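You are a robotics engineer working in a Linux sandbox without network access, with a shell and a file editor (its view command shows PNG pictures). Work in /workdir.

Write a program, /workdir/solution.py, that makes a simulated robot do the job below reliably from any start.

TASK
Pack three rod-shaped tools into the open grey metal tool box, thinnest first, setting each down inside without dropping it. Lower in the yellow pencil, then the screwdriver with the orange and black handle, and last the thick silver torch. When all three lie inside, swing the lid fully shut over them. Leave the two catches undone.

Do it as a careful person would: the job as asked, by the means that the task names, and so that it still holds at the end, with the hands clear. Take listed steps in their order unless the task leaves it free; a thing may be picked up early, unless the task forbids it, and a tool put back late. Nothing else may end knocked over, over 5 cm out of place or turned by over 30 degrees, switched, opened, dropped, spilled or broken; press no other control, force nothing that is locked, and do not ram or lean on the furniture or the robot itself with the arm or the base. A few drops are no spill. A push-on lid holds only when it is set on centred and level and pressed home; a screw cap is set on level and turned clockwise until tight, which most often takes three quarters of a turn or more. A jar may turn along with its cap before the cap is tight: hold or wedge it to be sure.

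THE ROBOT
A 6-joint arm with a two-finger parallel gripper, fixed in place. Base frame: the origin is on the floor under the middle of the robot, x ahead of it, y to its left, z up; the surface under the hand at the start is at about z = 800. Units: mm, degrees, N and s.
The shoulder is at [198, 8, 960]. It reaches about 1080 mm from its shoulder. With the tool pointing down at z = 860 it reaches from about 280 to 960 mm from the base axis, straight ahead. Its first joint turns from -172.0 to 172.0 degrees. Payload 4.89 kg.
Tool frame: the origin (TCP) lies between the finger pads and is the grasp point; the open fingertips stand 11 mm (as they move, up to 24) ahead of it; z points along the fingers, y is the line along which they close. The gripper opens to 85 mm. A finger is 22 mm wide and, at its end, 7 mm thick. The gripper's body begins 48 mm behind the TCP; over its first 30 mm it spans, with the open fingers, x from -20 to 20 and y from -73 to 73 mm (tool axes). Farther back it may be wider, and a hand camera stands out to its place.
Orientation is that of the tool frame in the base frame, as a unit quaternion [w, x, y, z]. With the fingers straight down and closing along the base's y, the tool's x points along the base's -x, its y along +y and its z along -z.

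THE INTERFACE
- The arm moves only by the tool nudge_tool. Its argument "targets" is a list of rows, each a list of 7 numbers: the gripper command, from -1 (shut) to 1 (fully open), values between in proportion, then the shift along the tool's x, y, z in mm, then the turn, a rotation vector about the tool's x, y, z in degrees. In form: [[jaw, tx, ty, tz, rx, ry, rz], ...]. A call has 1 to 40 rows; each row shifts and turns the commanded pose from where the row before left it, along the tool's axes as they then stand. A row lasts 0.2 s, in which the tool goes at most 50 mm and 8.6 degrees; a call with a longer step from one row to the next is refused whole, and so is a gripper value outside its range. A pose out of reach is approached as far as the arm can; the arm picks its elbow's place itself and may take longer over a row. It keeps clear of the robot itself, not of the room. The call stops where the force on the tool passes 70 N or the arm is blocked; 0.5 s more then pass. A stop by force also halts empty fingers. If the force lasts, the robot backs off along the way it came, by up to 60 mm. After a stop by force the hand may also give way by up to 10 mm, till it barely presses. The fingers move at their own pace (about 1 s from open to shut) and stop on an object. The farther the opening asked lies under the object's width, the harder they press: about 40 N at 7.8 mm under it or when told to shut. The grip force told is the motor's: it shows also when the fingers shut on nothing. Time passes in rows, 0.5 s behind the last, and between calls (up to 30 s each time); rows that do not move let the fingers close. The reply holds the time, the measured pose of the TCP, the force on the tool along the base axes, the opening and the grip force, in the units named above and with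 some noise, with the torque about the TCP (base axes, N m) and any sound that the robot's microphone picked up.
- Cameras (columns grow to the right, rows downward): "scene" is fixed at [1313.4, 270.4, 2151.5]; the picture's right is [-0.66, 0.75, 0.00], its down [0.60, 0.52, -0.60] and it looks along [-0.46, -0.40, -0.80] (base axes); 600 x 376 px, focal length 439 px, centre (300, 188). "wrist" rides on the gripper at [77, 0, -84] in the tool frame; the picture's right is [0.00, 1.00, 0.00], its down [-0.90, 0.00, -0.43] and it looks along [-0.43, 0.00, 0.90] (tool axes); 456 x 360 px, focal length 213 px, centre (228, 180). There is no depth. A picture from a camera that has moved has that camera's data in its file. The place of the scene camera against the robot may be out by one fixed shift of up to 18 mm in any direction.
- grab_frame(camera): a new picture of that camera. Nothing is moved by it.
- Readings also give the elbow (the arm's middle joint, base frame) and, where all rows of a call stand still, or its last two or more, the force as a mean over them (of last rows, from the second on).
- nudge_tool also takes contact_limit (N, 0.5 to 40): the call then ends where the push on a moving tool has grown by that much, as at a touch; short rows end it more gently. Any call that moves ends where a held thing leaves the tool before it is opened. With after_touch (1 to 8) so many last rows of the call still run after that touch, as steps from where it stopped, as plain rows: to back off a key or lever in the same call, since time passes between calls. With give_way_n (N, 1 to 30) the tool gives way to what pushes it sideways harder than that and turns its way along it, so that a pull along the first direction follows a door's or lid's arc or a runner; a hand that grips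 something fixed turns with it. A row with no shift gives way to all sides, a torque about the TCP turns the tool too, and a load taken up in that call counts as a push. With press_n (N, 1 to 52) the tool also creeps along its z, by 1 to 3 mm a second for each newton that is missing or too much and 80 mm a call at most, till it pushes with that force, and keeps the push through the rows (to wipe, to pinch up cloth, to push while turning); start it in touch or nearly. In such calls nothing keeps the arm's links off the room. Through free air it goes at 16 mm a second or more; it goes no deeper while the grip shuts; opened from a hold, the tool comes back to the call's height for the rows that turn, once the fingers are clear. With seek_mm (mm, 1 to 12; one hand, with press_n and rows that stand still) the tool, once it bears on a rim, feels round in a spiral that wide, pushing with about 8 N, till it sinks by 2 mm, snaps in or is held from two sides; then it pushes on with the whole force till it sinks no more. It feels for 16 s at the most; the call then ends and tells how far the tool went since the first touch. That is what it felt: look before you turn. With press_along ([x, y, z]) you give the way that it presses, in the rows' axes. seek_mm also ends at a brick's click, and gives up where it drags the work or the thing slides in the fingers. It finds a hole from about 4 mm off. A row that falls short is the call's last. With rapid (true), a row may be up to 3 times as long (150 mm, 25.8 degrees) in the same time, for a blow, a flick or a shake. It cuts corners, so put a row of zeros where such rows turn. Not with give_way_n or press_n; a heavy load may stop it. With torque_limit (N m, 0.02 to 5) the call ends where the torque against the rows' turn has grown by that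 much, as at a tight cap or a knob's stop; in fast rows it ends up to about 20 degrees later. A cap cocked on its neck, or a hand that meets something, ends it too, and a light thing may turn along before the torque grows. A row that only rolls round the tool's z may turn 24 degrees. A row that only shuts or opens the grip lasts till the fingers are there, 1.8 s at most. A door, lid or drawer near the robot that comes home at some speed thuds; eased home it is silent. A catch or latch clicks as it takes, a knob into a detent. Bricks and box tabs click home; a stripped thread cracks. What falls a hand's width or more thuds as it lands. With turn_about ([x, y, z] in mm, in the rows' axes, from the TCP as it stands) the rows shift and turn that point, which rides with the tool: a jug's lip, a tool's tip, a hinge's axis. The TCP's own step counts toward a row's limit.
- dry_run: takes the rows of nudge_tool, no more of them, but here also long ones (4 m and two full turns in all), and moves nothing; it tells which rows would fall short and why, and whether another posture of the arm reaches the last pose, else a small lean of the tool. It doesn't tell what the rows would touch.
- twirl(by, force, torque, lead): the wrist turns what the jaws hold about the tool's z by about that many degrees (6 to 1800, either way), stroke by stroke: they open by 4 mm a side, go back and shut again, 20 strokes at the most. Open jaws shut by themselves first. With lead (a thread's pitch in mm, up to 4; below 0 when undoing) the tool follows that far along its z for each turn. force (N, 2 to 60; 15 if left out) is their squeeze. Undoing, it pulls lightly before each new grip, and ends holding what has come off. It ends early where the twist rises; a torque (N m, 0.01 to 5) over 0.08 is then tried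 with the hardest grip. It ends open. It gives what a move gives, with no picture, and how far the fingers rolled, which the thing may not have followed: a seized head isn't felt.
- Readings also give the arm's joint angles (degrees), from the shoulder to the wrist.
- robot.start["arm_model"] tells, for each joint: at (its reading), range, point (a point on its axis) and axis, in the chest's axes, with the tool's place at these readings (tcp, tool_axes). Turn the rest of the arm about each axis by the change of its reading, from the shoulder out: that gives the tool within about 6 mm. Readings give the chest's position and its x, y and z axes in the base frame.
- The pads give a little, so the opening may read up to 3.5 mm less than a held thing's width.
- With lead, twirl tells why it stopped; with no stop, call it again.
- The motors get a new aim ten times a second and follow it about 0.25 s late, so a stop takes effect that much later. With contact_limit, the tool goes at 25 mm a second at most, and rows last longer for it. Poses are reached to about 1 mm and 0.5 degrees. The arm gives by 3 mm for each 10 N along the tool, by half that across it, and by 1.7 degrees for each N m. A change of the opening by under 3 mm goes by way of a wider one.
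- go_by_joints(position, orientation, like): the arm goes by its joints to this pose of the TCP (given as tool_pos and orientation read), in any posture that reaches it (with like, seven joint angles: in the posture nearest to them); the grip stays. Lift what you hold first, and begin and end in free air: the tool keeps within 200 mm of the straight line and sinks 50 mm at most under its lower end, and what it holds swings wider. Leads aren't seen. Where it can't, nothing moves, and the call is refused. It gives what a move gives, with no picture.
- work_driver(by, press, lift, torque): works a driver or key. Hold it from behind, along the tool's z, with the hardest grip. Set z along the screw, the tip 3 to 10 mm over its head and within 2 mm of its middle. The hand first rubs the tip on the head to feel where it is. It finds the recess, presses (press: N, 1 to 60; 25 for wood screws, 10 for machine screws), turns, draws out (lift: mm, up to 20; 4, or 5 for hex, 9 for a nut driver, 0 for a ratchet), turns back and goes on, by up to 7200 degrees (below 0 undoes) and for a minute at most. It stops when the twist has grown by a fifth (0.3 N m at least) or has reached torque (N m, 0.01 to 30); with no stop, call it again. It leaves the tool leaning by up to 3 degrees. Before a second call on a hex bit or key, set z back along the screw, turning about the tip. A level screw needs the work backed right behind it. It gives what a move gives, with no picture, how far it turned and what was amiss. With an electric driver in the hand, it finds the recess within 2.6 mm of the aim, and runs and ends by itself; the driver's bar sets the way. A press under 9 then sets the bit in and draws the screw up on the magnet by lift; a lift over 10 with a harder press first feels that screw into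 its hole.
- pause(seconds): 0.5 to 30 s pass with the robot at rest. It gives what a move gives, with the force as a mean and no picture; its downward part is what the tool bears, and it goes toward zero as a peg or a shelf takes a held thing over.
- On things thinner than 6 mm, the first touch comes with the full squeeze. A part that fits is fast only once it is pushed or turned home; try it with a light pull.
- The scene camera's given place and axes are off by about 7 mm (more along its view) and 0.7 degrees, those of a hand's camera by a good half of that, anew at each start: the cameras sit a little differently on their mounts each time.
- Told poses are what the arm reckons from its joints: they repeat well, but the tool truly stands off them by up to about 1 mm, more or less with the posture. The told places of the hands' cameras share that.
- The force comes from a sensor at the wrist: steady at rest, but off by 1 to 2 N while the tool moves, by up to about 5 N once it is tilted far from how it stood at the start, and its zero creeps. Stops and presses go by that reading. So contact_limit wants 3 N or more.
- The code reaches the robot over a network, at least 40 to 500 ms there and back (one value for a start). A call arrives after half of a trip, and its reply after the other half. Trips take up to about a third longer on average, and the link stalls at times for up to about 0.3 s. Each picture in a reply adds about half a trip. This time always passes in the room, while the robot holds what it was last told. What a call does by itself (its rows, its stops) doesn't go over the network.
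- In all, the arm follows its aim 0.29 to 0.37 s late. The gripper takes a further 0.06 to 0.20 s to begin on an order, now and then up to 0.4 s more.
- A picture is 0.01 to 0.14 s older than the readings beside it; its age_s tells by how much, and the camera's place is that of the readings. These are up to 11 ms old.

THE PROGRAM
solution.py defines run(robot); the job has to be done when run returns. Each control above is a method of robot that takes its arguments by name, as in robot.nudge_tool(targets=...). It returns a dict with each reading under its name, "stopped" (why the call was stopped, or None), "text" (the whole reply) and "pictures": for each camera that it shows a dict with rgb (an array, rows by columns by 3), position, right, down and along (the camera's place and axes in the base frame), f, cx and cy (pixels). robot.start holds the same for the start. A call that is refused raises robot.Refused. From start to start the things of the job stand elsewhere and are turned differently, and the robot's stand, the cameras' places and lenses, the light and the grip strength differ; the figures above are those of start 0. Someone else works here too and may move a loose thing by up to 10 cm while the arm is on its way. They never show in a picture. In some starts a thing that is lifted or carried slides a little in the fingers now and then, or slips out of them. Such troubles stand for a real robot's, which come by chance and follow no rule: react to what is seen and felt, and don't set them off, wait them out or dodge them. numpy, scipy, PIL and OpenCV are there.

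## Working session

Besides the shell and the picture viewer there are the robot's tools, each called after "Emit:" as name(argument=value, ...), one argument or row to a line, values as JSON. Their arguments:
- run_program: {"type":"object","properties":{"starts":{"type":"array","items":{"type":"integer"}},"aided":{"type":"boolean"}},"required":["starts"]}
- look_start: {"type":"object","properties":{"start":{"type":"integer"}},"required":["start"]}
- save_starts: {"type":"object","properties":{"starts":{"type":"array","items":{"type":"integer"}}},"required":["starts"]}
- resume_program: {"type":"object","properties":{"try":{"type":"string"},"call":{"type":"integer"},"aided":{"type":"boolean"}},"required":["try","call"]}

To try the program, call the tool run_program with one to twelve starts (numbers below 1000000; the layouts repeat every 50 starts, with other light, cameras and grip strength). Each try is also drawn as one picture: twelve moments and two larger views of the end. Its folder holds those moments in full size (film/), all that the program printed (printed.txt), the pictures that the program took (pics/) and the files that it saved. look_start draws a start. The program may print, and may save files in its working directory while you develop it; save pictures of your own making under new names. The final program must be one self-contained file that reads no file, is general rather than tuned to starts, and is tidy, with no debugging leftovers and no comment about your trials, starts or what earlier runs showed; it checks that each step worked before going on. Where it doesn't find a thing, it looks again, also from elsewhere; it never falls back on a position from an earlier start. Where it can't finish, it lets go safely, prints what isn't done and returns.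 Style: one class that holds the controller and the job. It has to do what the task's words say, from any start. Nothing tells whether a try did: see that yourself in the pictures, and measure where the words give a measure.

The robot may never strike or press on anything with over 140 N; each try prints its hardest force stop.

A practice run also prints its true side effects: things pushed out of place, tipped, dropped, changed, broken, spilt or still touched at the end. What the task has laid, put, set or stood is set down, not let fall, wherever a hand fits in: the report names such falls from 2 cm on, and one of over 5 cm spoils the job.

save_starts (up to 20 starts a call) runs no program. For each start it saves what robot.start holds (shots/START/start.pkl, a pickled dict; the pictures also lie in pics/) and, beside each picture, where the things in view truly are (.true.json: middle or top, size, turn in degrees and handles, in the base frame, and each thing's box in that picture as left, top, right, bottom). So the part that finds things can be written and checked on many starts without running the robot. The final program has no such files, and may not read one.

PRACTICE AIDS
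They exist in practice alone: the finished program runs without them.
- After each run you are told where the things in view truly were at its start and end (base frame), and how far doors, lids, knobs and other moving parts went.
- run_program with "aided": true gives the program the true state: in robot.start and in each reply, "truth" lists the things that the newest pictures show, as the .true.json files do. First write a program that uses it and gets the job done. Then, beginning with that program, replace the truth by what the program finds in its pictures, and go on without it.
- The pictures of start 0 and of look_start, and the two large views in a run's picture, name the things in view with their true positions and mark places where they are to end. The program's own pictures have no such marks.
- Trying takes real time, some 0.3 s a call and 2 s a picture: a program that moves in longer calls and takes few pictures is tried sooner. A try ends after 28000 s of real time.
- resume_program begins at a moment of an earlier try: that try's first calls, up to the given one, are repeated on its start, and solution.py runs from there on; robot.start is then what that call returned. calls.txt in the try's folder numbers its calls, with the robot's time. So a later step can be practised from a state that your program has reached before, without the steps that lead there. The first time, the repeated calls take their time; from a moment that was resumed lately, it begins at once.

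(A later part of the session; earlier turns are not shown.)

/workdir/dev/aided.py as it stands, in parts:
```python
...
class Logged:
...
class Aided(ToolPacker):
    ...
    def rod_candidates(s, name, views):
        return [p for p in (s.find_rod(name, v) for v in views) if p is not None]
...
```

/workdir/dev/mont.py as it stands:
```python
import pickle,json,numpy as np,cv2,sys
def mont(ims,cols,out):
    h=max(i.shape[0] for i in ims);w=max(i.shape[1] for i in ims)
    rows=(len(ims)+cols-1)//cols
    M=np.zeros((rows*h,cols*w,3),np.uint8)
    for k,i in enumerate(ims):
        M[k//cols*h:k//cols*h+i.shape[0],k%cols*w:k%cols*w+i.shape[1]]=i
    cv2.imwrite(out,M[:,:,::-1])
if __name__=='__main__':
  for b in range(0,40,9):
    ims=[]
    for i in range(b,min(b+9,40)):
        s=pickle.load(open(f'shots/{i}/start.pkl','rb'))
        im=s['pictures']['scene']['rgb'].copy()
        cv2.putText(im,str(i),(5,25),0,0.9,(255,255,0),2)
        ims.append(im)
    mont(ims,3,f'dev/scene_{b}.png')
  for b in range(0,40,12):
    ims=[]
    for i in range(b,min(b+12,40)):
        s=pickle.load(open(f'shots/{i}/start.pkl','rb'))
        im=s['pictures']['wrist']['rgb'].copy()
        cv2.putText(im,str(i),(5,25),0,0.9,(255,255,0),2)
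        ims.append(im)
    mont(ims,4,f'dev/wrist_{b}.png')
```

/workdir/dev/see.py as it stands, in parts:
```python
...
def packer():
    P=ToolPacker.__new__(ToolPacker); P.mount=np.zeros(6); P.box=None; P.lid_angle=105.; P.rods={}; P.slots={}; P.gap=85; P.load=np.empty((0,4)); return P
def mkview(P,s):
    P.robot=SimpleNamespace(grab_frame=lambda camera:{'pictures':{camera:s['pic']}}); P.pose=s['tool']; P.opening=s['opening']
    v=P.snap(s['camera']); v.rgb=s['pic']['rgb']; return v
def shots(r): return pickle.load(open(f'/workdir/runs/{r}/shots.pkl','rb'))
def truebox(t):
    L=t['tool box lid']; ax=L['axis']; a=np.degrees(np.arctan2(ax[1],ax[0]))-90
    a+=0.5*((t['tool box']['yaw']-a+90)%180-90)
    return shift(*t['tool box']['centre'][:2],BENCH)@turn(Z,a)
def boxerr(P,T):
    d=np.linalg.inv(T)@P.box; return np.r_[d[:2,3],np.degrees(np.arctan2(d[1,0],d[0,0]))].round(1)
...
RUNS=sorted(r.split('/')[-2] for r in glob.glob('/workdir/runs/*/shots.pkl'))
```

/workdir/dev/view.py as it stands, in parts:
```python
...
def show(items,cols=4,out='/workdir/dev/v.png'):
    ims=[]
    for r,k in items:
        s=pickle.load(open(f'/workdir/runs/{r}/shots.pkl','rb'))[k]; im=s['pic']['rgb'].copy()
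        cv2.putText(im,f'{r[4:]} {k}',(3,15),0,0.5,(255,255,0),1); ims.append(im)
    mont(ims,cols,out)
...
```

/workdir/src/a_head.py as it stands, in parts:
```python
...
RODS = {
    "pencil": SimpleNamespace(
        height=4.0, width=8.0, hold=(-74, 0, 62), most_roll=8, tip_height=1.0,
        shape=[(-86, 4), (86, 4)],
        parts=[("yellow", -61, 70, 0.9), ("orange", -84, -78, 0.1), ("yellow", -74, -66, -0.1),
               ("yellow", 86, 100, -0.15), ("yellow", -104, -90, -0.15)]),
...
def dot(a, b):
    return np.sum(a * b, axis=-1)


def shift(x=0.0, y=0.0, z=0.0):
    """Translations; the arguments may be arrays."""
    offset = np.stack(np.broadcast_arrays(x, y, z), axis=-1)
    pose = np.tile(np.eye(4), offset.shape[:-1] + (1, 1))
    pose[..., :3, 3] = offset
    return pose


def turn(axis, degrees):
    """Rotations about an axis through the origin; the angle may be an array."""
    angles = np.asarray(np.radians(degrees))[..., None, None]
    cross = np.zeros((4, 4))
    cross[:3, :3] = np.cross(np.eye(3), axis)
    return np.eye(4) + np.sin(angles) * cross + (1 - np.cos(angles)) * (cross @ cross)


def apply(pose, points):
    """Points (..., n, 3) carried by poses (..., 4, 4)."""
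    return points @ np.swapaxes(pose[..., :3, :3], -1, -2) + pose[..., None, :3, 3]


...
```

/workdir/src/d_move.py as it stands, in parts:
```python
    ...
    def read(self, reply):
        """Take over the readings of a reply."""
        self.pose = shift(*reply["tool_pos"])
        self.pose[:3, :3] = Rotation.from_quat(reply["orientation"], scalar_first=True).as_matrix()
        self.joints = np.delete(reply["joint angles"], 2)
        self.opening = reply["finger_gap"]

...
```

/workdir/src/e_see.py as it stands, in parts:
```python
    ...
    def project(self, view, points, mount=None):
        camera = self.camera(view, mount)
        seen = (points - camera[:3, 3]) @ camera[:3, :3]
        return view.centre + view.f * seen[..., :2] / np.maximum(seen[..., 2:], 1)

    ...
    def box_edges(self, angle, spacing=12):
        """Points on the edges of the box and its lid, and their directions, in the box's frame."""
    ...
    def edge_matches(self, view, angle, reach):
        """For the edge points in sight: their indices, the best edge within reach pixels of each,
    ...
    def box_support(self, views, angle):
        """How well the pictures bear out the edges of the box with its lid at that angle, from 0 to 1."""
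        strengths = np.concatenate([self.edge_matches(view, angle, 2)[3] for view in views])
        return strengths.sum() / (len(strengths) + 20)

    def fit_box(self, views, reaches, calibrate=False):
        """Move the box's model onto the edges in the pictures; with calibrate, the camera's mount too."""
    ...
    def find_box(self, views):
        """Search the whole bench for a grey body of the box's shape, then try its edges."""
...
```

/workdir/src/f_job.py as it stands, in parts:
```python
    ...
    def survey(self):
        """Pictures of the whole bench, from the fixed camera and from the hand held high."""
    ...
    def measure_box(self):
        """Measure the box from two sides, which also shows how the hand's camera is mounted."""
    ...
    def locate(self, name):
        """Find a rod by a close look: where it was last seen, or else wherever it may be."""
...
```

```bash
cd /workdir; cat src/e_see.py
```

```text
    # ------------------------------------------------------------------ seeing

    def snap(self, camera):
        """Take a picture. Its colours are kept as logarithms, so that shadows drop out of ratios."""
        picture = self.robot.grab_frame(camera=camera)["pictures"][camera]
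        told = shift(*picture["position"])
        told[:3, :3] = np.transpose([picture[axis] for axis in ("right", "down", "along")])
        logs = np.log(cv2.GaussianBlur(np.float32(picture["rgb"]), (0, 0), 0.6) + 6)
        view = SimpleNamespace(told=told, on_hand=camera == "wrist", f=picture["f"], logs=logs,
                               centre=np.array([picture["cx"], picture["cy"]]) - 0.5)
        if view.on_hand:
            inner, tip = max(self.opening / 2 - 2, 0), self.fingertip(self.opening) + 3
            for block in [((-15, 15), (side * inner, side * (inner + 16)), (-45, tip)) for side in (1, -1)] + [
                    ((-24, 24), (side * inner, side * 78), (-60, tip - 36)) for side in (1, -1)] + [
                    ((-24, 24), (-60, 60), (-70, -44))]:
                corners = self.project(view, apply(self.pose, grid(*block).T))
                cv2.fillConvexPoly(logs, cv2.convexHull(np.int32(corners)), (np.nan,) * 3)
        return view

    def camera(self, view, mount=None):
        """The pose of a view's camera, corrected for how it sits on the hand."""
        mount = (self.mount if mount is None else mount) * view.on_hand
        offset = shift(*mount[:3])
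        offset[:3, :3] = Rotation.from_rotvec(mount[3:], degrees=True).as_matrix()
        return view.told @ offset

    def project(self, view, points, mount=None):
        camera = self.camera(view, mount)
        seen = (points - camera[:3, 3]) @ camera[:3, :3]
        return view.centre + view.f * seen[..., :2] / np.maximum(seen[..., 2:], 1)

    @staticmethod
    def sample(image, pixels):
        """The image's values at pixels (n, ..., 2); NaN outside the picture and on the hand."""
        flat = np.float32(pixels.reshape(len(pixels), -1, 2))
        values = cv2.remap(image, flat, None, cv2.INTER_LINEAR, borderValue=(np.nan,) * 4)
        return values.reshape(pixels.shape[:-1] + image.shape[2:])

    @staticmethod
    def colour(view, name):
        """How much each pixel has of a colour; a good match stands out from its ground by 1."""
        red, green, blue = cv2.split(view.logs)
        tint = abs(red - blue + 0.1) + 1.5 * abs(red + blue - 2 * green)
        if name == "steel":
            texture = cv2.GaussianBlur(abs(green - cv2.GaussianBlur(green, (0, 0), 1.5)), (0, 0), 1.0)
            return 0.5 * green - 2 * np.minimum(tint, 0.5) + 6 * np.minimum(texture, 0.08)
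        return {"yellow": green - blue - 2 * over(red - green, 0.3) - 2 * over(green - red, 0.4),
                "orange": 1.5 * (red - green), "black": -1.6 * blue,
                "grey": np.clip(2 - 5 * tint, 0, 1) * (green < 5.3)}[name]

    # The box

    def box_edges(self, angle, spacing=12):
        """Points on the edges of the box and its lid, and their directions, in the box's frame."""
        def outline(x0, x1, y, z):
            return list(itertools.pairwise([(x0, -y, z), (x1, -y, z), (x1, y, z), (x0, y, z), (x0, -y, z)]))

        x, y = BOX_X, BOX_Y
        body = outline(-x, x, y, 0) + outline(WALL - x, x - WALL, y - WALL, FLOOR) + outline(1 - x, x - 1, y - 1, BOX_Z)
        body += [((a, b, 0), (a, b, BOX_Z)) for a in (-x, x) for b in (-y, y)]
        lid = outline(2, LID_REACH - 1, y - 1, 0) + outline(1, LID_REACH, y, LID_DEPTH)
        lid += [((a, b, 0), (a, b, LID_DEPTH)) for a in (1, LID_REACH) for b in (-y, y)]
        lines = np.vstack([body, apply(np.linalg.inv(self.box) @ self.lid_pose(angle), np.array(lid, float))])
        points = [np.linspace(a, b, int(np.linalg.norm(b - a) / spacing) + 2)[1:-1] for a, b in lines]
        return np.vstack(points), np.repeat(unit(lines[:, 1] - lines[:, 0]), list(map(len, points)), axis=0)

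    def edge_matches(self, view, angle, reach):
        """For the edge points in sight: their indices, the best edge within reach pixels of each,
        the direction across that edge, and its strength from 0 to 1."""
        points, directions = self.box_edges(angle)
        points = apply(self.box, points)
        pixels = self.project(view, points)
        across = unit(self.project(view, points + directions @ self.box[:3, :3].T) - pixels)[:, ::-1] * (1, -1)
        steps = np.arange(-reach - 1, reach + 1.1, 0.5)
        strips = pixels[:, None, None] + steps[:, None, None] * across[:, None, None]
        profile = self.sample(view.logs, strips + np.arange(-2, 3)[:, None] * across[:, None, None, ::-1] * (1, -1)).mean(axis=2)
        contrast = np.linalg.norm(profile[:, 4:] - profile[:, :-4], axis=-1)
        walls = self.box_blocks() + self.lid_blocks(angle)
        seen = np.flatnonzero(~self.hidden(self.camera(view)[:3, 3], points, walls) & ~np.isnan(contrast).any(axis=1))
        contrast, steps = contrast[seen], steps[2:-2]
        peaks = contrast * (contrast == ndimage.maximum_filter1d(contrast, 5, axis=1))
        peaks[:, [0, -1]] = 0
        strength = peaks / (peaks + 0.2)
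        best = np.argmax(strength * (1 - 0.4 * (steps / reach) ** 2), axis=1)
        return seen, pixels[seen] + steps[best, None] * across[seen], across[seen], strength[np.arange(len(seen)), best]

    def box_support(self, views, angle):
        """How well the pictures bear out the edges of the box with its lid at that angle, from 0 to 1."""
        strengths = np.concatenate([self.edge_matches(view, angle, 2)[3] for view in views])
        return strengths.sum() / (len(strengths) + 20)

    def fit_box(self, views, reaches, calibrate=False):
        """Move the box's model onto the edges in the pictures; with calibrate, the camera's mount too."""
        for reach in reaches:
            matches = [self.edge_matches(view, self.lid_angle, reach) for view in views]
            points = self.box_edges(self.lid_angle)[0]

            def misses(change):
                placed = apply(self.box @ shift(*change[:2]) @ turn(Z, change[2]), points)
                mount = change[3:] if calibrate else None
                parts = [strength * dot(self.project(view, placed[seen], mount) - found, across)
                         for view, (seen, found, across, strength) in zip(views, matches)]
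                return np.concatenate(parts + [change / np.array([40, 40, 10, 6, 6, 6, 0.6, 0.6, 0.6])[:len(change)]])

            start = np.r_[0.0, 0.0, 0.0, self.mount if calibrate else []]
            change = least_squares(misses, start, loss="cauchy", f_scale=0.12 * reach).x
            self.box = self.box @ shift(*change[:2]) @ turn(Z, change[2])
            if calibrate:
                self.mount = change[3:]

    def find_box(self, views):
        """Search the whole bench for a grey body of the box's shape, then try its edges."""
        self.box = np.eye(4)
        lid = apply(self.lid_pose(self.lid_angle), grid((40, 115, 190), (-180, -60, 60, 180), (20,)).T)
        filling = np.vstack([grid((-85, 0, 85), (-185, -62, 62, 185), (15, 115)).T, lid])
        greys = [cv2.GaussianBlur(self.colour(view, "grey"), (0, 0), 2) for view in views]

        def cost(x, y, yaw):
            points = apply(shift(x, y, BENCH) @ turn(Z, yaw), filling)
            grey = np.array([self.sample(image, self.project(view, points)) for view, image in zip(views, greys)])
            return -np.mean(np.nansum(grey, axis=0) / (np.sum(~np.isnan(grey), axis=0) + 0.3), axis=1)

        seeds = grid(range(-200, 1101, 40), range(-1100, 1101, 40), range(0, 360, 20)).T
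        seeds = seeds[abs(np.hypot(seeds[:, 0], seeds[:, 1]) - 750) < 380]
        fits = []
        for x, y, yaw in search(cost, seeds, (20, 20, 10), keep=12, rounds=6)[0]:
            self.box = shift(x, y, BENCH) @ turn(Z, yaw)
            self.fit_box(views, (12, 8, 5))
            fits.append((self.box_support(views, self.lid_angle), self.box))
        self.box = max(fits, key=lambda fit: fit[0])[1]

    # The rods

    def rod_match(self, name, view, images, poses):
        """How well a rod at each of the poses explains the picture, from 0 to 1.

        At stations along its axis, each part must stand out by its colour from the ground on both
        sides, and just beyond the rod's ends it must not.
        """
        spec = RODS[name]
        eye = self.camera(view)[:3, 3]
        total = weights = 0
        for colour, first, last, weight in spec.parts:
            along = np.linspace(first, last, 2 + int((last - first) / 14))
            axis = apply(poses, np.outer(along, X))
            side = unit(np.cross(poses[:, None, :3, 0], axis - eye))
            radius = np.interp(along, *np.transpose(spec.shape))[:, None]
            rim = radius + np.maximum(2.5 * np.linalg.norm(axis - eye, axis=-1, keepdims=True) / view.f, 0.3 * radius)
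            offsets = radius * (-0.65, 0, 0.65, 0, 0) + rim * (0, 0, 0, -1, 1)
            values = self.sample(images[colour], self.project(view, axis[:, :, None] + offsets[..., None] * side[:, :, None]))
            inside, left, right = values[..., :3].mean(axis=-1), values[..., 3], values[..., 4]
            contrast = np.clip(inside - np.maximum(left, right) + 0.15 * abs(left - right), 0, 1.5)
            total += weight * np.nansum(np.tanh(1.5 * contrast), axis=1) / len(along)
            weights += max(weight, 0) * np.mean(~np.isnan(contrast), axis=1)
        return total / np.maximum(weights + 0.1, 0.6)

    def rod_images(self, name, view):
        """The rod's colours in a picture, with what the box hides at the rod's height left out."""
        camera = self.camera(view)
        rows, columns = np.indices(view.logs.shape[:2])
        rays = np.dstack([(np.dstack([columns, rows]) - view.centre) / view.f, np.ones(rows.shape)]) @ camera[:3, :3].T
        ground = camera[:3, 3] + rays * ((BENCH + RODS[name].height - camera[2, 3]) / np.minimum(rays[..., 2:], -0.01))
        hidden = self.hidden(camera[:3, 3], ground, self.box_blocks() + self.lid_blocks(self.lid_angle))
        return {part[0]: np.where(hidden, np.nan, self.colour(view, part[0])) for part in RODS[name].parts}, ground

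    def lying(self, name, x, y, yaw):
        """The poses of a rod that lies at (x, y, yaw), on the bench or on the box's floor."""
        pose = shift(x, y, BENCH + RODS[name].height) @ turn(Z, yaw)
        in_box = np.all(abs((np.linalg.inv(self.box) @ pose)[..., :2, 3]) < (BOX_X, BOX_Y), axis=-1)
        return shift(0, 0, FLOOR * in_box) @ pose

    def find_rods(self, name, view):
        """The likeliest poses of a rod in a picture, with their matches, best first."""
        images, ground = self.rod_images(name, view)
        colour, first, last, _ = RODS[name].parts[0]
        image = np.nan_to_num(images[colour], nan=np.nanmedian(images[colour]))
        size = 2 * int(2.5 * RODS[name].width * view.f / (view.told[2, 3] - BENCH)) + 7
        odds = over(cv2.morphologyEx(image, cv2.MORPH_TOPHAT, np.ones((size, size))), 0.25) + 1e-6
        odds = np.minimum(odds, 1) * (abs(np.hypot(ground[..., 0], ground[..., 1]) - 700) < 500)
        random = np.random.default_rng(0)
        spots = random.choice(ground.reshape(-1, 3), 16000, p=odds.ravel() / odds.sum())
        yaw = random.uniform(0, 360, len(spots))
        middles = (shift(*spots.T) @ turn(Z, yaw) @ shift(-(first + last) / 2))[:, :2, 3]
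        places, costs = search(lambda *place: -self.rod_match(name, view, images, self.lying(name, *place)),
                               np.c_[middles, yaw], (8, 8, 4), keep=48, rounds=12)
        return list(zip(-costs, self.lying(name, *places.T)))
```

```bash
cd /workdir; cat src/f_job.py; cat dev/aided.py; cat dev/see.py dev/box_test.py
```

```text
    # ------------------------------------------------------------------ the job

    def look_at(self, marks, distance, unlike=None):
        """A picture of the marks from the hand's camera, or None if the arm cannot get there."""
        route = self.plan_look(np.reshape(marks, (-1, 3)), distance, unlike)
        if not route or not self.travel(route):
            return None
        self.set_gap(FULL_GAP)
        return self.snap("wrist")

    def survey(self):
        """Pictures of the whole bench, from the fixed camera and from the hand held high."""
        views = [self.snap("scene")]
        for posture in SURVEY if self.joints[0] < SURVEY[1][0] else SURVEY[::-1]:
            route = self.route(np.array(posture, float), self.hand(self.gap))
            if route and self.travel(route):
                self.set_gap(FULL_GAP)
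                views.append(self.snap("wrist"))
        return views + [self.snap("scene")]

    def box_marks(self):
        rim = apply(self.box, grid((-BOX_X, BOX_X), (-BOX_Y, BOX_Y), (BOX_Z + 4,)).T)
        return np.vstack([rim, apply(self.lid_pose(self.lid_angle), grid((LID_REACH,), (-BOX_Y, BOX_Y), (0,)).T)])

    def measure_box(self):
        """Measure the box from two sides, which also shows how the hand's camera is mounted."""
        for _ in range(3):
            if self.box is not None:
                views = [self.look_at(self.box_marks(), 380)]
                views.append(self.look_at(self.box_marks(), 380, unlike=self.pose))
                if self.find_box([view for view in views if view], calibrate=True):
                    return
            self.find_box(self.survey())
        raise Stuck("the tool box was not found")

    def locate(self, name):
        """Find a rod by a close look: where it was last seen, or else wherever it may be."""
        def guesses():
            if name in self.rods:
                yield self.rods[name][:3, 3]
            yield from (pose[:3, 3] for pose in self.rod_candidates(name, self.survey())[:3])
            yield from apply(self.box, np.array(HIDING_PLACES, float))

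        for guess in guesses():
            for _ in range(2):
                view = self.look_at(guess + np.array([(70, 0, 0), (-70, 0, 0), (0, 70, 0), (0, -70, 0), (0, 0, 0)]), 270)
                pose = self.find_rod(name, view) if view else None
                if pose is None:
                    break
                self.rods[name] = pose
                if np.linalg.norm(pose[:3, 3] - guess) < 130:
                    return
                guess = pose[:3, 3]
        raise Stuck(f"the {name} was not found")

    def is_inside(self, name):
        ends = apply(np.linalg.inv(self.box), self.rod_balls(name, self.rods[name])[:, :3])
        return np.all(abs(ends) < (BOX_X + 3, BOX_Y + 3, BOX_Z / 2))

    def holds(self, name):
        return self.gap == 0 and 0.3 * RODS[name].width < self.opening < RODS[name].width + 8

    def pick_up(self, name):
        """Grip a rod and lift it. Returns the plan that was followed, or None."""
        pick = self.plan_pick(name)
        if pick is None:
            raise Stuck(f"the {name} is out of reach")
        gap = RODS[name].width + GRASP_PLAY
        self.set_gap(min(self.gap, gap))
        if not self.travel(pick.route):
            return None
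        self.set_gap(gap)
        pick.hover = self.pose
        for part, tolerance in ((0.3, 15), (0.0, 6)):
            seen = self.find_rod(name, self.snap("wrist"), near=self.rods[name])
            if seen is None or self.mismatch(name, seen, self.rods[name]) > tolerance:
                break
            self.rods[name] = seen
            pick.pose = shift(*(part * pick.back[:3, 3])) @ seen @ self.pinch(name, *pick.grip)
            if not self.move([pick.pose], step=12, contact_limit=10) and apart(self.pose, pick.pose)[0] > 3:
                break
        else:
            self.set_gap(0.0)
            if self.holds(name):
                self.move([shift(*(0.25 * pick.back[:3, 3])) @ pick.pose], step=8)
                self.move([pick.hover], step=20)
            if self.holds(name):
                return pick
            self.set_gap(gap)
        self.move([pick.hover], step=20)
        return None

    def set_down(self, name, pose, hover, short=6.0):
        """Lower the held rod until it bears on the ground, let go and draw back. Tells whether it did."""
        way = unit(pose[:3, 3] - self.pose[:3, 3])
        self.move([pose, shift(0, 0, -3) @ pose], step=12, contact_limit=12)
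        arrived = dot(pose[:3, 3] - self.pose[:3, 3], way) < short
        if arrived:
            self.move([shift(0, 0, 2.0) @ self.pose])
            self.set_gap(RODS[name].width + RELEASE_PLAY)
        self.move([hover], step=15)
        return arrived

    def lay_in(self, name, pick):
        """Carry the held rod over the box and set it down inside."""
        for short in (8, 16, 28):
            placing = self.plan_placing(name, pick)
            if placing is None or not self.travel(placing.route, step=35) or not self.holds(name):
                break
            if self.box_moved(self.snap("wrist")):
                continue
            if self.set_down(name, placing.pose, placing.hover, short):
                self.rods[name] = placing.rod
                return
        if self.holds(name):
            route = self.route(self.inverse(pick.hover), self.hand(self.opening))
            if route and self.travel(route, step=35):
                self.set_down(name, pick.pose, pick.hover, np.inf)

    def pack(self, name):
        self.slots.pop(name, None)
        for _ in range(8):
            self.locate(name)
            if self.is_inside(name):
                return
            pick = self.pick_up(name)
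            if pick:
                self.lay_in(name, pick)
        raise Stuck(f"the {name} could not be laid in the box")

    def swing_lid(self):
        """Take the lid along its arc and ease it home."""
        angles = np.r_[np.arange(self.lid_angle, 8, -2.5), np.arange(8, -0.6, -1)]
        for _, style, option, *_ in self.lid_swings()[:12]:
            poses, gaps = (v[0] for v in self.swing_poses(angles, style, *option))
            wide = gaps[0] if style == "fork" else gaps[0] + 20
            route = self.route(self.inverse(poses[0] @ shift(0, 0, -LID_APPROACH)), self.hand(max(wide, self.gap)))
            if route:
                break
        else:
            raise Stuck("the lid is out of reach")
        if not self.travel(route):
            return
        self.set_gap(wide)
        if self.move([poses[0]], step=10, contact_limit=8):
            if style != "fork":
                gaps = gaps - 5 * (np.ones_like(gaps) if style == "bar" else angles >= LID_TIPS)
                self.set_gap(gaps[0])
            if self.move(poses[1:], gaps=gaps[1:], contact_limit=25):
                self.lid_angle = 0.0
                if style != "bar":
                    self.move([shift(0, 0, -4) @ poses[-1]], contact_limit=8)
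        self.set_gap(max(self.gap, wide))
        self.move([self.pose @ shift(0, 0, -LID_APPROACH)], step=12)

    def shut_lid(self):
        for _ in range(4):
            self.measure_box()
            if self.lid_angle < 2:
                return
            self.swing_lid()
        raise Stuck("the lid did not shut")

    def do_job(self):
        steps = [f"{name} into the box" for name in RODS] + ["shut the lid"]
        try:
            views = self.survey()
            self.find_box(views)
            self.measure_box()
            for name in RODS:
                self.rods.update((name, pose) for pose in self.rod_candidates(name, views)[:1])
            self.reserve_slots()
            for name in RODS:
                self.pack(name)
                steps.pop(0)
            self.shut_lid()
            print("The three tools lie in the box and its lid is shut.")
        except (Stuck, self.robot.Refused) as trouble:
            print(f"Stopped: {trouble}. Not done: {', '.join(steps)}.")


def run(robot):
    ToolPacker(robot).do_job()


import pickle, time, sys
class Logged:
    def __init__(s, robot):
        s.r = robot; s.start = robot.start; s.Refused = robot.Refused; s.t = 0; s.n = 0
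    def nudge_tool(s, **kw):
        o = s.r.nudge_tool(**kw); s.t = o['time_s']; s.n += 1; s.last = o
        extra = [l for l in o['text'].split('\n') if 'heard' in l]
        s.log(f"  nudge#{s.n} rows{len(kw['targets'])} lim{kw.get('contact_limit')} -> {np.round(o['tool_pos'],1)} F{np.round(o['force'],1)} T{np.round(o['ft_torque'],2)} gap{o['finger_gap']} {o['stopped'] or ''} {extra or ''}", bool(o['stopped'] or extra))
        return o
    def grab_frame(s, **kw):
        s.n += 1; s.frame = s.r.grab_frame(**kw); return s.frame
    def pause(s, **kw):
        s.n += 1; return s.r.pause(**kw)
    def log(s, text, loud=True):
        open('log.txt', 'a').write(f'{s.t:6.1f} {text}\n')
        if loud: print(f'{s.t:.0f} {text}'[:230])

NAMES = {'pencil': 'pencil', 'screwdriver': 'cross screwdriver', 'torch': 'torch'}
class Aided(ToolPacker):
    shots = []
    def snap(s, camera):
        o = s.robot.grab_frame(camera=camera); p = o['pictures'][camera]
        truth = {t['name']: t for t in o.get('truth', [])}
        tag = '/'.join(sys._getframe(k).f_code.co_name for k in (2, 1))
        s.shots.append(dict(pic=p, truth=truth, camera=camera, tool=s.pose, joints=s.joints, gap=s.gap, opening=s.opening, tag=tag, doing=s.doing))
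        return SimpleNamespace(truth=truth)
    doing = None
    def pack(s, name):
        s.doing = name; super().pack(name); s.doing = None
    def find_box(s, views, calibrate=False):
        for v in views:
            if 'tool box' in v.truth and 'tool box lid' in v.truth:
                L = v.truth['tool box lid']; ax = L['axis']; a = np.degrees(np.arctan2(ax[1], ax[0])) - 90
                a += 0.5 * ((v.truth['tool box']['yaw'] - a + 90) % 180 - 90)
                s.box = shift(*v.truth['tool box']['centre'][:2], BENCH) @ turn(Z, a); s.lid_angle = L['now']
                s.robot.log(f'box {s.box[:2,3]} {a:.1f} lid {s.lid_angle}')
                return True
        return False
    def box_moved(s, view):
        t = view.truth.get(NAMES[s.doing])
        if t:
            ex = s.pose @ np.linalg.inv(s.pinch(s.doing, *s.last_pick.grip))
            s.robot.log(f"inhand err {np.round((np.array(t['centre'])-ex[:3,3])@s.pose[:3,:3],1)} tilt {t['tilt']} ex {np.degrees(np.arcsin(ex[2,0])):.0f}")
        old = s.box; s.find_box([view]); return apart(old, s.box)[0] > 4
    def find_rod(s, name, view, near=None):
        t = view.truth.get(NAMES[name])
        if t is None: return None
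        pose = shift(*t['centre'][:2], t['centre'][2] - (3 if name == 'torch' else 0)) @ turn(Z, t['yaw'])
        return pose
    def rod_candidates(s, name, views):
        return [p for p in (s.find_rod(name, v) for v in views) if p is not None]
    def mismatch(s, name, a, b):
        return np.linalg.norm(s.rod_balls(name, a) - s.rod_balls(name, b), axis=1).max()
    def plan_pick(s, name):
        p = s.last_pick = super().plan_pick(name)
        s.robot.log(f'pick {name} ' + (f'{p.grip.round()} {p.place.round()} c{p.cost:.0f}' if p else 'none')); return p
    def plan_placing(s, name, pick):
        p = super().plan_placing(name, pick)
        s.robot.log(f'place ' + (f'{p.place.round()} {p.pose[:3,3].round(1)} settle{p.settle:.0f} c{p.cost:.0f}' if p else 'none')); return p
    def lid_swings(s):
        w = super().lid_swings()
        if STYLE: w = sorted(w, key=lambda k: k[1] != STYLE)
        s.robot.log(f'swing {w[0][1]} {w[0][2][:,0]}' if w else 'no swing'); return w

STYLE = None
def run(robot):
    t0 = time.time()
    try:
        Aided(Logged(robot)).do_job()
    finally:
        pickle.dump(Aided.shots, open('shots.pkl', 'wb')); print(f'real {time.time()-t0:.0f}s')
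import sys,time,pickle,glob; sys.path.insert(0,'/workdir/dev')
exec(''.join(open(f'/workdir/src/{n}.py').read() for n in ['a_head','b_model','c_plan','d_move','e_see']))
from mont import mont
cv2.setNumThreads(1)
NAMES = {'pencil': 'pencil', 'screwdriver': 'cross screwdriver', 'torch': 'torch'}
def packer():
    P=ToolPacker.__new__(ToolPacker); P.mount=np.zeros(6); P.box=None; P.lid_angle=105.; P.rods={}; P.slots={}; P.gap=85; P.load=np.empty((0,4)); return P
def mkview(P,s):
    P.robot=SimpleNamespace(grab_frame=lambda camera:{'pictures':{camera:s['pic']}}); P.pose=s['tool']; P.opening=s['opening']
    v=P.snap(s['camera']); v.rgb=s['pic']['rgb']; return v
def shots(r): return pickle.load(open(f'/workdir/runs/{r}/shots.pkl','rb'))
def truebox(t):
    L=t['tool box lid']; ax=L['axis']; a=np.degrees(np.arctan2(ax[1],ax[0]))-90
    a+=0.5*((t['tool box']['yaw']-a+90)%180-90)
    return shift(*t['tool box']['centre'][:2],BENCH)@turn(Z,a)
def boxerr(P,T):
    d=np.linalg.inv(T)@P.box; return np.r_[d[:2,3],np.degrees(np.arctan2(d[1,0],d[0,0]))].round(1)
def drawbox(P,v,k=2):
    im=cv2.resize(v.rgb,None,fx=k,fy=k,interpolation=cv2.INTER_CUBIC); m=cv2.resize(np.uint8(np.isnan(v.logs[...,0])),None,fx=k,fy=k); im[m>0,0]=90
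    seen,found,across,st=P.edge_matches(v,P.lid_angle,2); px=P.project(v,apply(P.box,P.box_edges(P.lid_angle)[0]))[seen]
    for p,w in zip(px,st): cv2.circle(im,tuple(np.int32(np.round((p+.5)*k-.5))),1,(int(255*(1-w)),int(255*w),0),-1)
    return im
RUNS=sorted(r.split('/')[-2] for r in glob.glob('/workdir/runs/*/shots.pkl'))
from see import *
ims=[]
for r in RUNS:
    S=shots(r); P=packer(); V=[mkview(P,s) for s in S[:7]]; T=truebox(next(s['truth'] for s in S if 'tool box lid' in s['truth'] and 'tool box' in s['truth']))
    t0=time.time(); P.find_box(V[1:5]); e0=boxerr(P,T); s0=P.box_support(V[1:5],105); t1=time.time()-t0
    P.box=T@shift(6,-5)@turn(Z,1.5)
    P.fit_box(V[5:7],(12,8,5,3,2,2),True)
    print(r,e0,f'{s0:.2f} {t1:.0f}s',boxerr(P,T),f'{P.box_support(V[5:7],105):.2f}',P.mount.round(1))
    ims+=[drawbox(P,v) for v in V[5:7]]
mont(ims[:6],2,'/workdir/dev/v.png')
```

```bash
cd /workdir; python3 - <<'E'
import re
s=open('src/e_see.py').read()
old=s[s.index("    def fit_box("):s.index("    def find_box(")]
new='''    def fit_box(self, views, reaches, calibrate=False):
        """Move the box's model onto the edges in the pictures; with calibrate, the camera's mount too."""
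        points = self.box_edges(self.lid_angle)[0]
        for reach in reaches:
            matches = [self.edge_matches(view, self.lid_angle, reach) for view in views]
            scale = 0.3 * reach

            def misses(change):
                placed = apply(self.box @ shift(*change[:2]) @ turn(Z, change[2]), points)
                mount = change[3:] if calibrate else None
                parts = [0.6 * strength * np.arctan(dot(self.project(view, placed[seen], mount) - found, across) / scale)
                         for view, (seen, found, across, strength) in zip(views, matches)]
                return np.concatenate(parts + [change / np.array([80, 80, 20, 4, 4, 4, 0.4, 0.4, 0.4])[:len(change)]])

            change = least_squares(misses, np.r_[0.0, 0.0, 0.0, self.mount if calibrate else []], max_nfev=12).x
            self.box = self.box @ shift(*change[:2]) @ turn(Z, change[2])
            if calibrate:
                self.mount = change[3:]

'''
s=s.replace(old,new)
open('src/e_see.py','w').write(s)
E
cat > dev/box_test.py <<'E'
from see import *
ims=[]
for r in RUNS:
    S=shots(r); P=packer(); V=[mkview(P,s) for s in S[:7]]; T=truebox(next(s['truth'] for s in S if 'tool box lid' in s['truth'] and 'tool box' in s['truth']))
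    out=[]
    for sel in (V[5:7],V[1:4]+V[5:7]):
        P.box=T@shift(6,-5)@turn(Z,1.5); P.mount=np.zeros(6); t0=time.time()
        P.fit_box(sel,(12,8,5,3,2,2),True)
        out+=[boxerr(P,T),f'{P.box_support(V[5:7],105):.2f}',P.mount.round(1),f'{time.time()-t0:.1f}s']
    print(r,*out)
E
cd dev; OMP_NUM_THREADS=1 python3 box_test.py; cat view.py; cat ../shots/0/*wrist*.true.json 2>/dev/null | head -50; ls ../shots/0 ../shots/0/pics
```

```text
009_start6 [ 1.5 -0.9 -0.5] 0.66 [ 2.3  5.  -3.7 -0.4 -0.1 -0. ] 0.1s [ 1.5 -1.3  0. ] 0.66 [ 2.6  4.5 -3.9 -0.5  0.  -0.5] 0.3s
010_start14 [-0.9 -0.3  0.1] 0.69 [ 5.7  7.3  6.5  0.3 -0.1 -0.2] 0.1s [-1.3 -0.3 -0. ] 0.70 [4.2 7.6 6.7 0.3 0.  0. ] 0.3s
010_start20 [ 1.3 -0.7  0.1] 0.58 [ 0.2  3.9 -1.2 -0.3 -0.1 -0. ] 0.1s [ 0.8 -0.6 -0.1] 0.55 [ 0.   3.1 -2.9 -0.5 -0.   0. ] 0.3s
010_start3 [ 0.7  0.7 -0.7] 0.63 [ 1.4  0.6  1.  -0.5 -0.2  0.4] 0.1s [0.5 0.1 0. ] 0.64 [-2.1  0.6  2.9 -0.3  0.3 -0.2] 0.3s
010_start38 [ 2.7 -1.   0.8] 0.69 [ 1.3  1.2 -7.7  0.   0.4 -0. ] 0.1s [ 2.5 -0.9  0.3] 0.69 [ 0.5  0.9 -7.5  0.   0.3  0.6] 0.3s
010_start5 [ 2.4  0.4 -0.6] 0.68 [  1.9  -1.7 -11.3   0.1   0.1   0.1] 0.1s [ 2.3  0.1 -0.2] 0.68 [  2.1  -1.5 -10.6   0.2   0.2  -0.2] 0.3s
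010_start9 [-0.6 -1.2 -0.4] 0.67 [-3.3  5.6 -1.   0.1  0.2 -0.2] 0.1s [-1.6  0.8  0.1] 0.63 [-4.5  9.4 -6.3  0.3  0.3 -0.3] 0.3s
import pickle,sys,cv2
from mont import mont
def show(items,cols=4,out='/workdir/dev/v.png'):
    ims=[]
    for r,k in items:
        s=pickle.load(open(f'/workdir/runs/{r}/shots.pkl','rb'))[k]; im=s['pic']['rgb'].copy()
        cv2.putText(im,f'{r[4:]} {k}',(3,15),0,0.5,(255,255,0),1); ims.append(im)
    mont(ims,cols,out)
if __name__=='__main__':
    r=sys.argv[1]; show([(r,int(k)) for k in sys.argv[2:]])
../shots/0:
pics
start.pkl

../shots/0/pics:
000_scene.json
000_scene.png
000_scene.true.json
000_wrist.json
000_wrist.png
000_wrist.true.json
```

```bash
cd /workdir/dev; python3 - <<'E'
from view import show
show([('010_start20',k) for k in (1,2,3,4)]+[('010_start9',k) for k in (1,2,3,4)]+[('010_start38',k) for k in (1,2,3,4)])
E
cat mont.py
```

```text
import pickle,json,numpy as np,cv2,sys
def mont(ims,cols,out):
    h=max(i.shape[0] for i in ims);w=max(i.shape[1] for i in ims)
    rows=(len(ims)+cols-1)//cols
    M=np.zeros((rows*h,cols*w,3),np.uint8)
    for k,i in enumerate(ims):
        M[k//cols*h:k//cols*h+i.shape[0],k%cols*w:k%cols*w+i.shape[1]]=i
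    cv2.imwrite(out,M[:,:,::-1])
if __name__=='__main__':
  for b in range(0,40,9):
    ims=[]
    for i in range(b,min(b+9,40)):
        s=pickle.load(open(f'shots/{i}/start.pkl','rb'))
        im=s['pictures']['scene']['rgb'].copy()
        cv2.putText(im,str(i),(5,25),0,0.9,(255,255,0),2)
        ims.append(im)
    mont(ims,3,f'dev/scene_{b}.png')
  for b in range(0,40,12):
    ims=[]
    for i in range(b,min(b+12,40)):
        s=pickle.load(open(f'shots/{i}/start.pkl','rb'))
        im=s['pictures']['wrist']['rgb'].copy()
        cv2.putText(im,str(i),(5,25),0,0.9,(255,255,0),2)
        ims.append(im)
    mont(ims,4,f'dev/wrist_{b}.png')
```

View /workdir/dev/v.png

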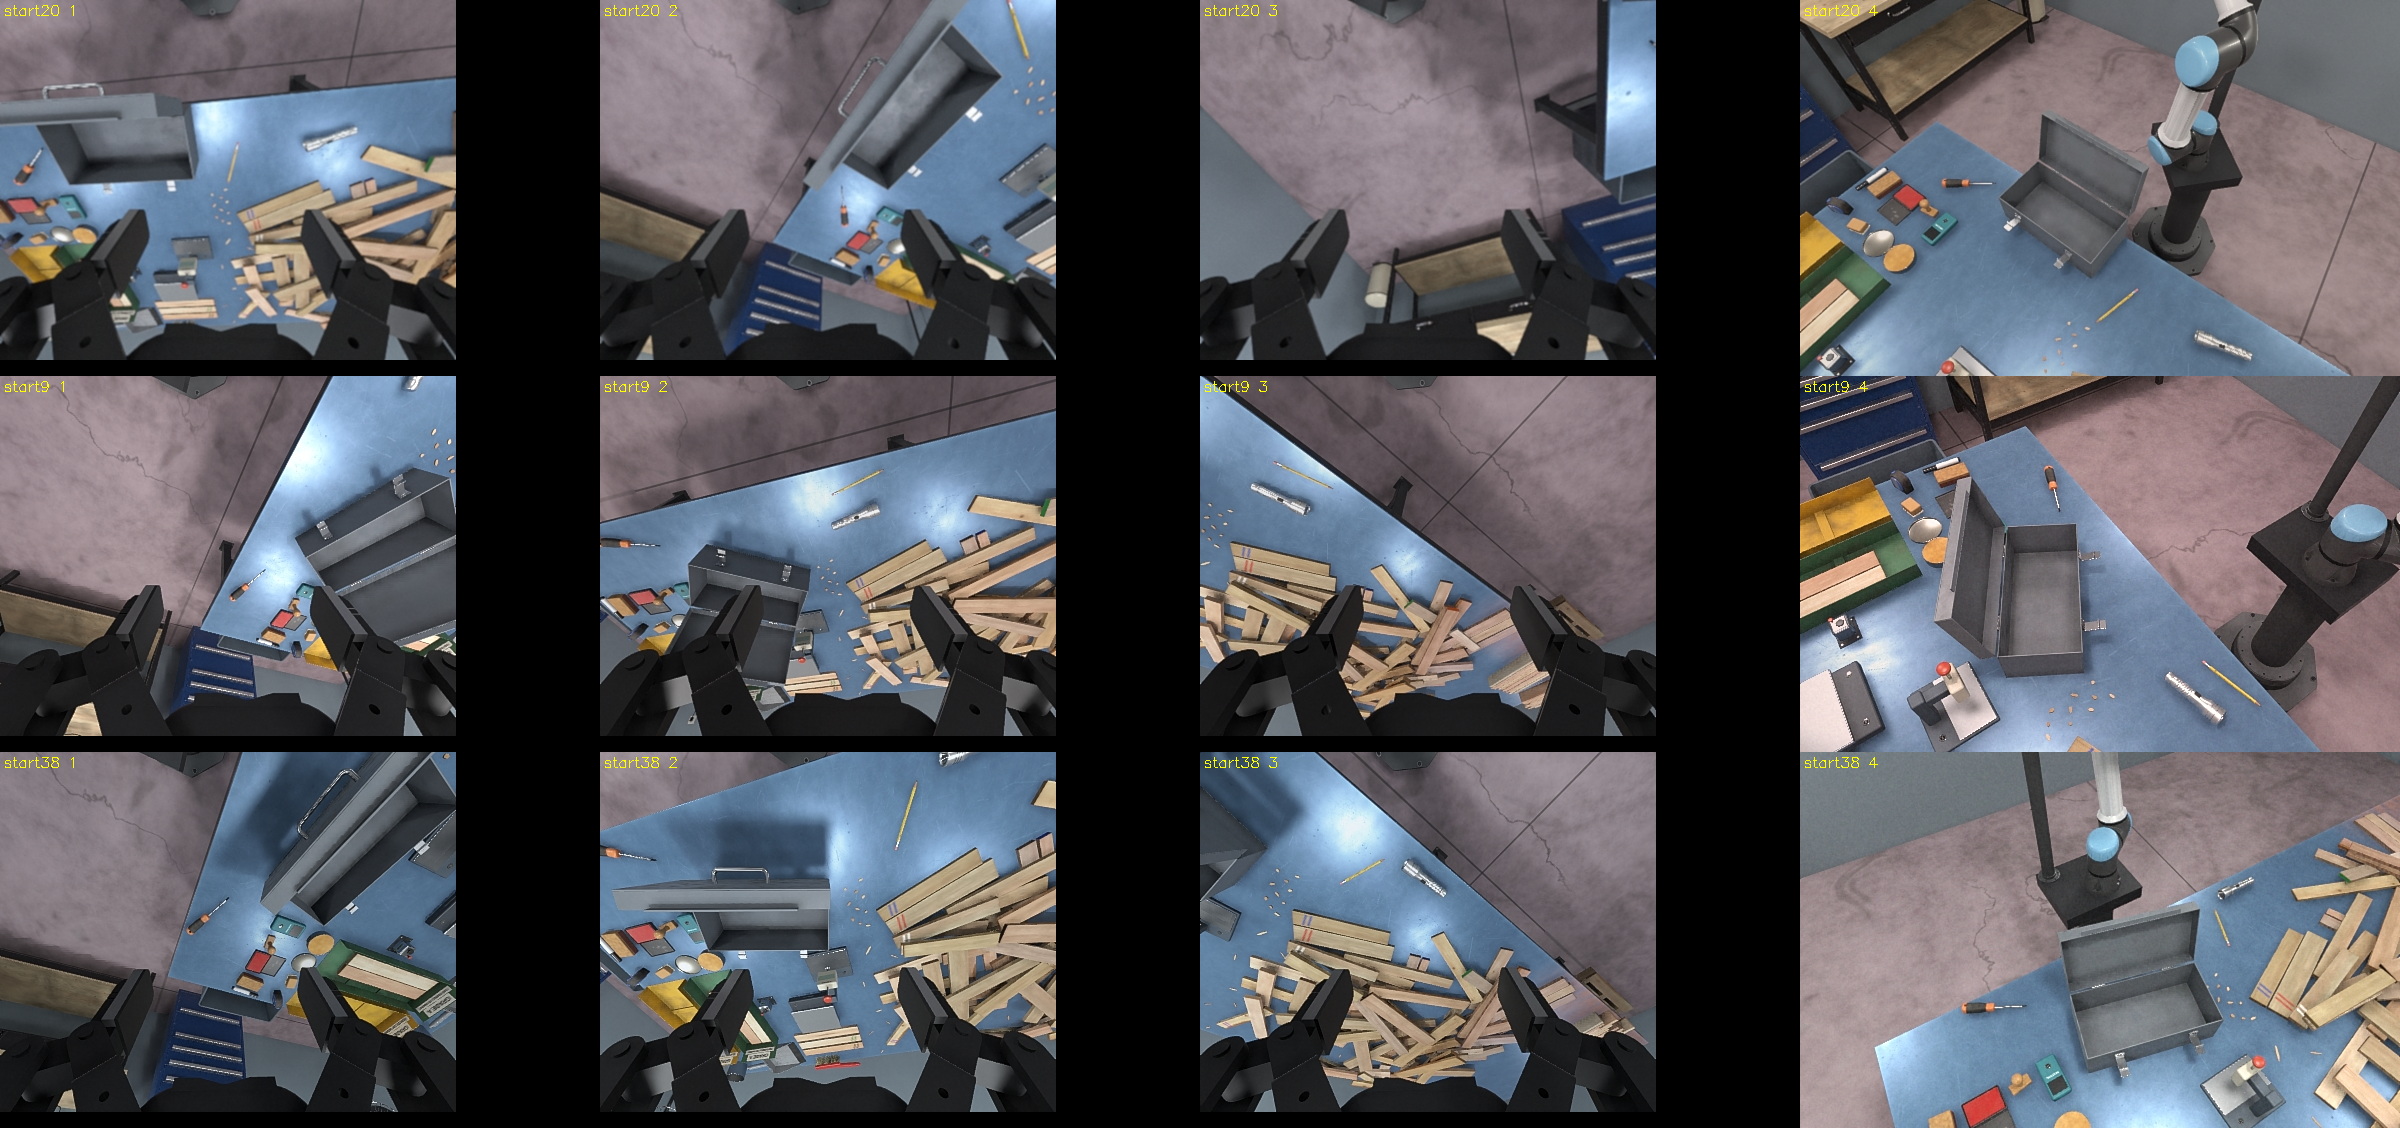

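```bash
cd /workdir; cat > dev/collect.py <<'E'

class Collect(Aided):
    def do_job(s):
        s.robot.log = lambda *a, **k: None
        try:
            views = s.survey()
            s.find_box(views)
            s.measure_box()
            for name in RODS:
                s.rods.update((name, pose) for pose in s.rod_candidates(name, views)[:1])
            for name in RODS:
                s.doing = name
                s.locate(name)
        except Stuck as e:
            print(e)
def run(robot):
    try:
        Collect(Logged(robot)).do_job()
    finally:
        pickle.dump(Aided.shots, open('shots.pkl', 'wb'))
E
cat src/a_head.py src/b_model.py src/c_plan.py src/d_move.py src/f_job.py dev/aided.py dev/collect.py > solution.py; python3 -c "import solution"
```

```text
(no output)
```

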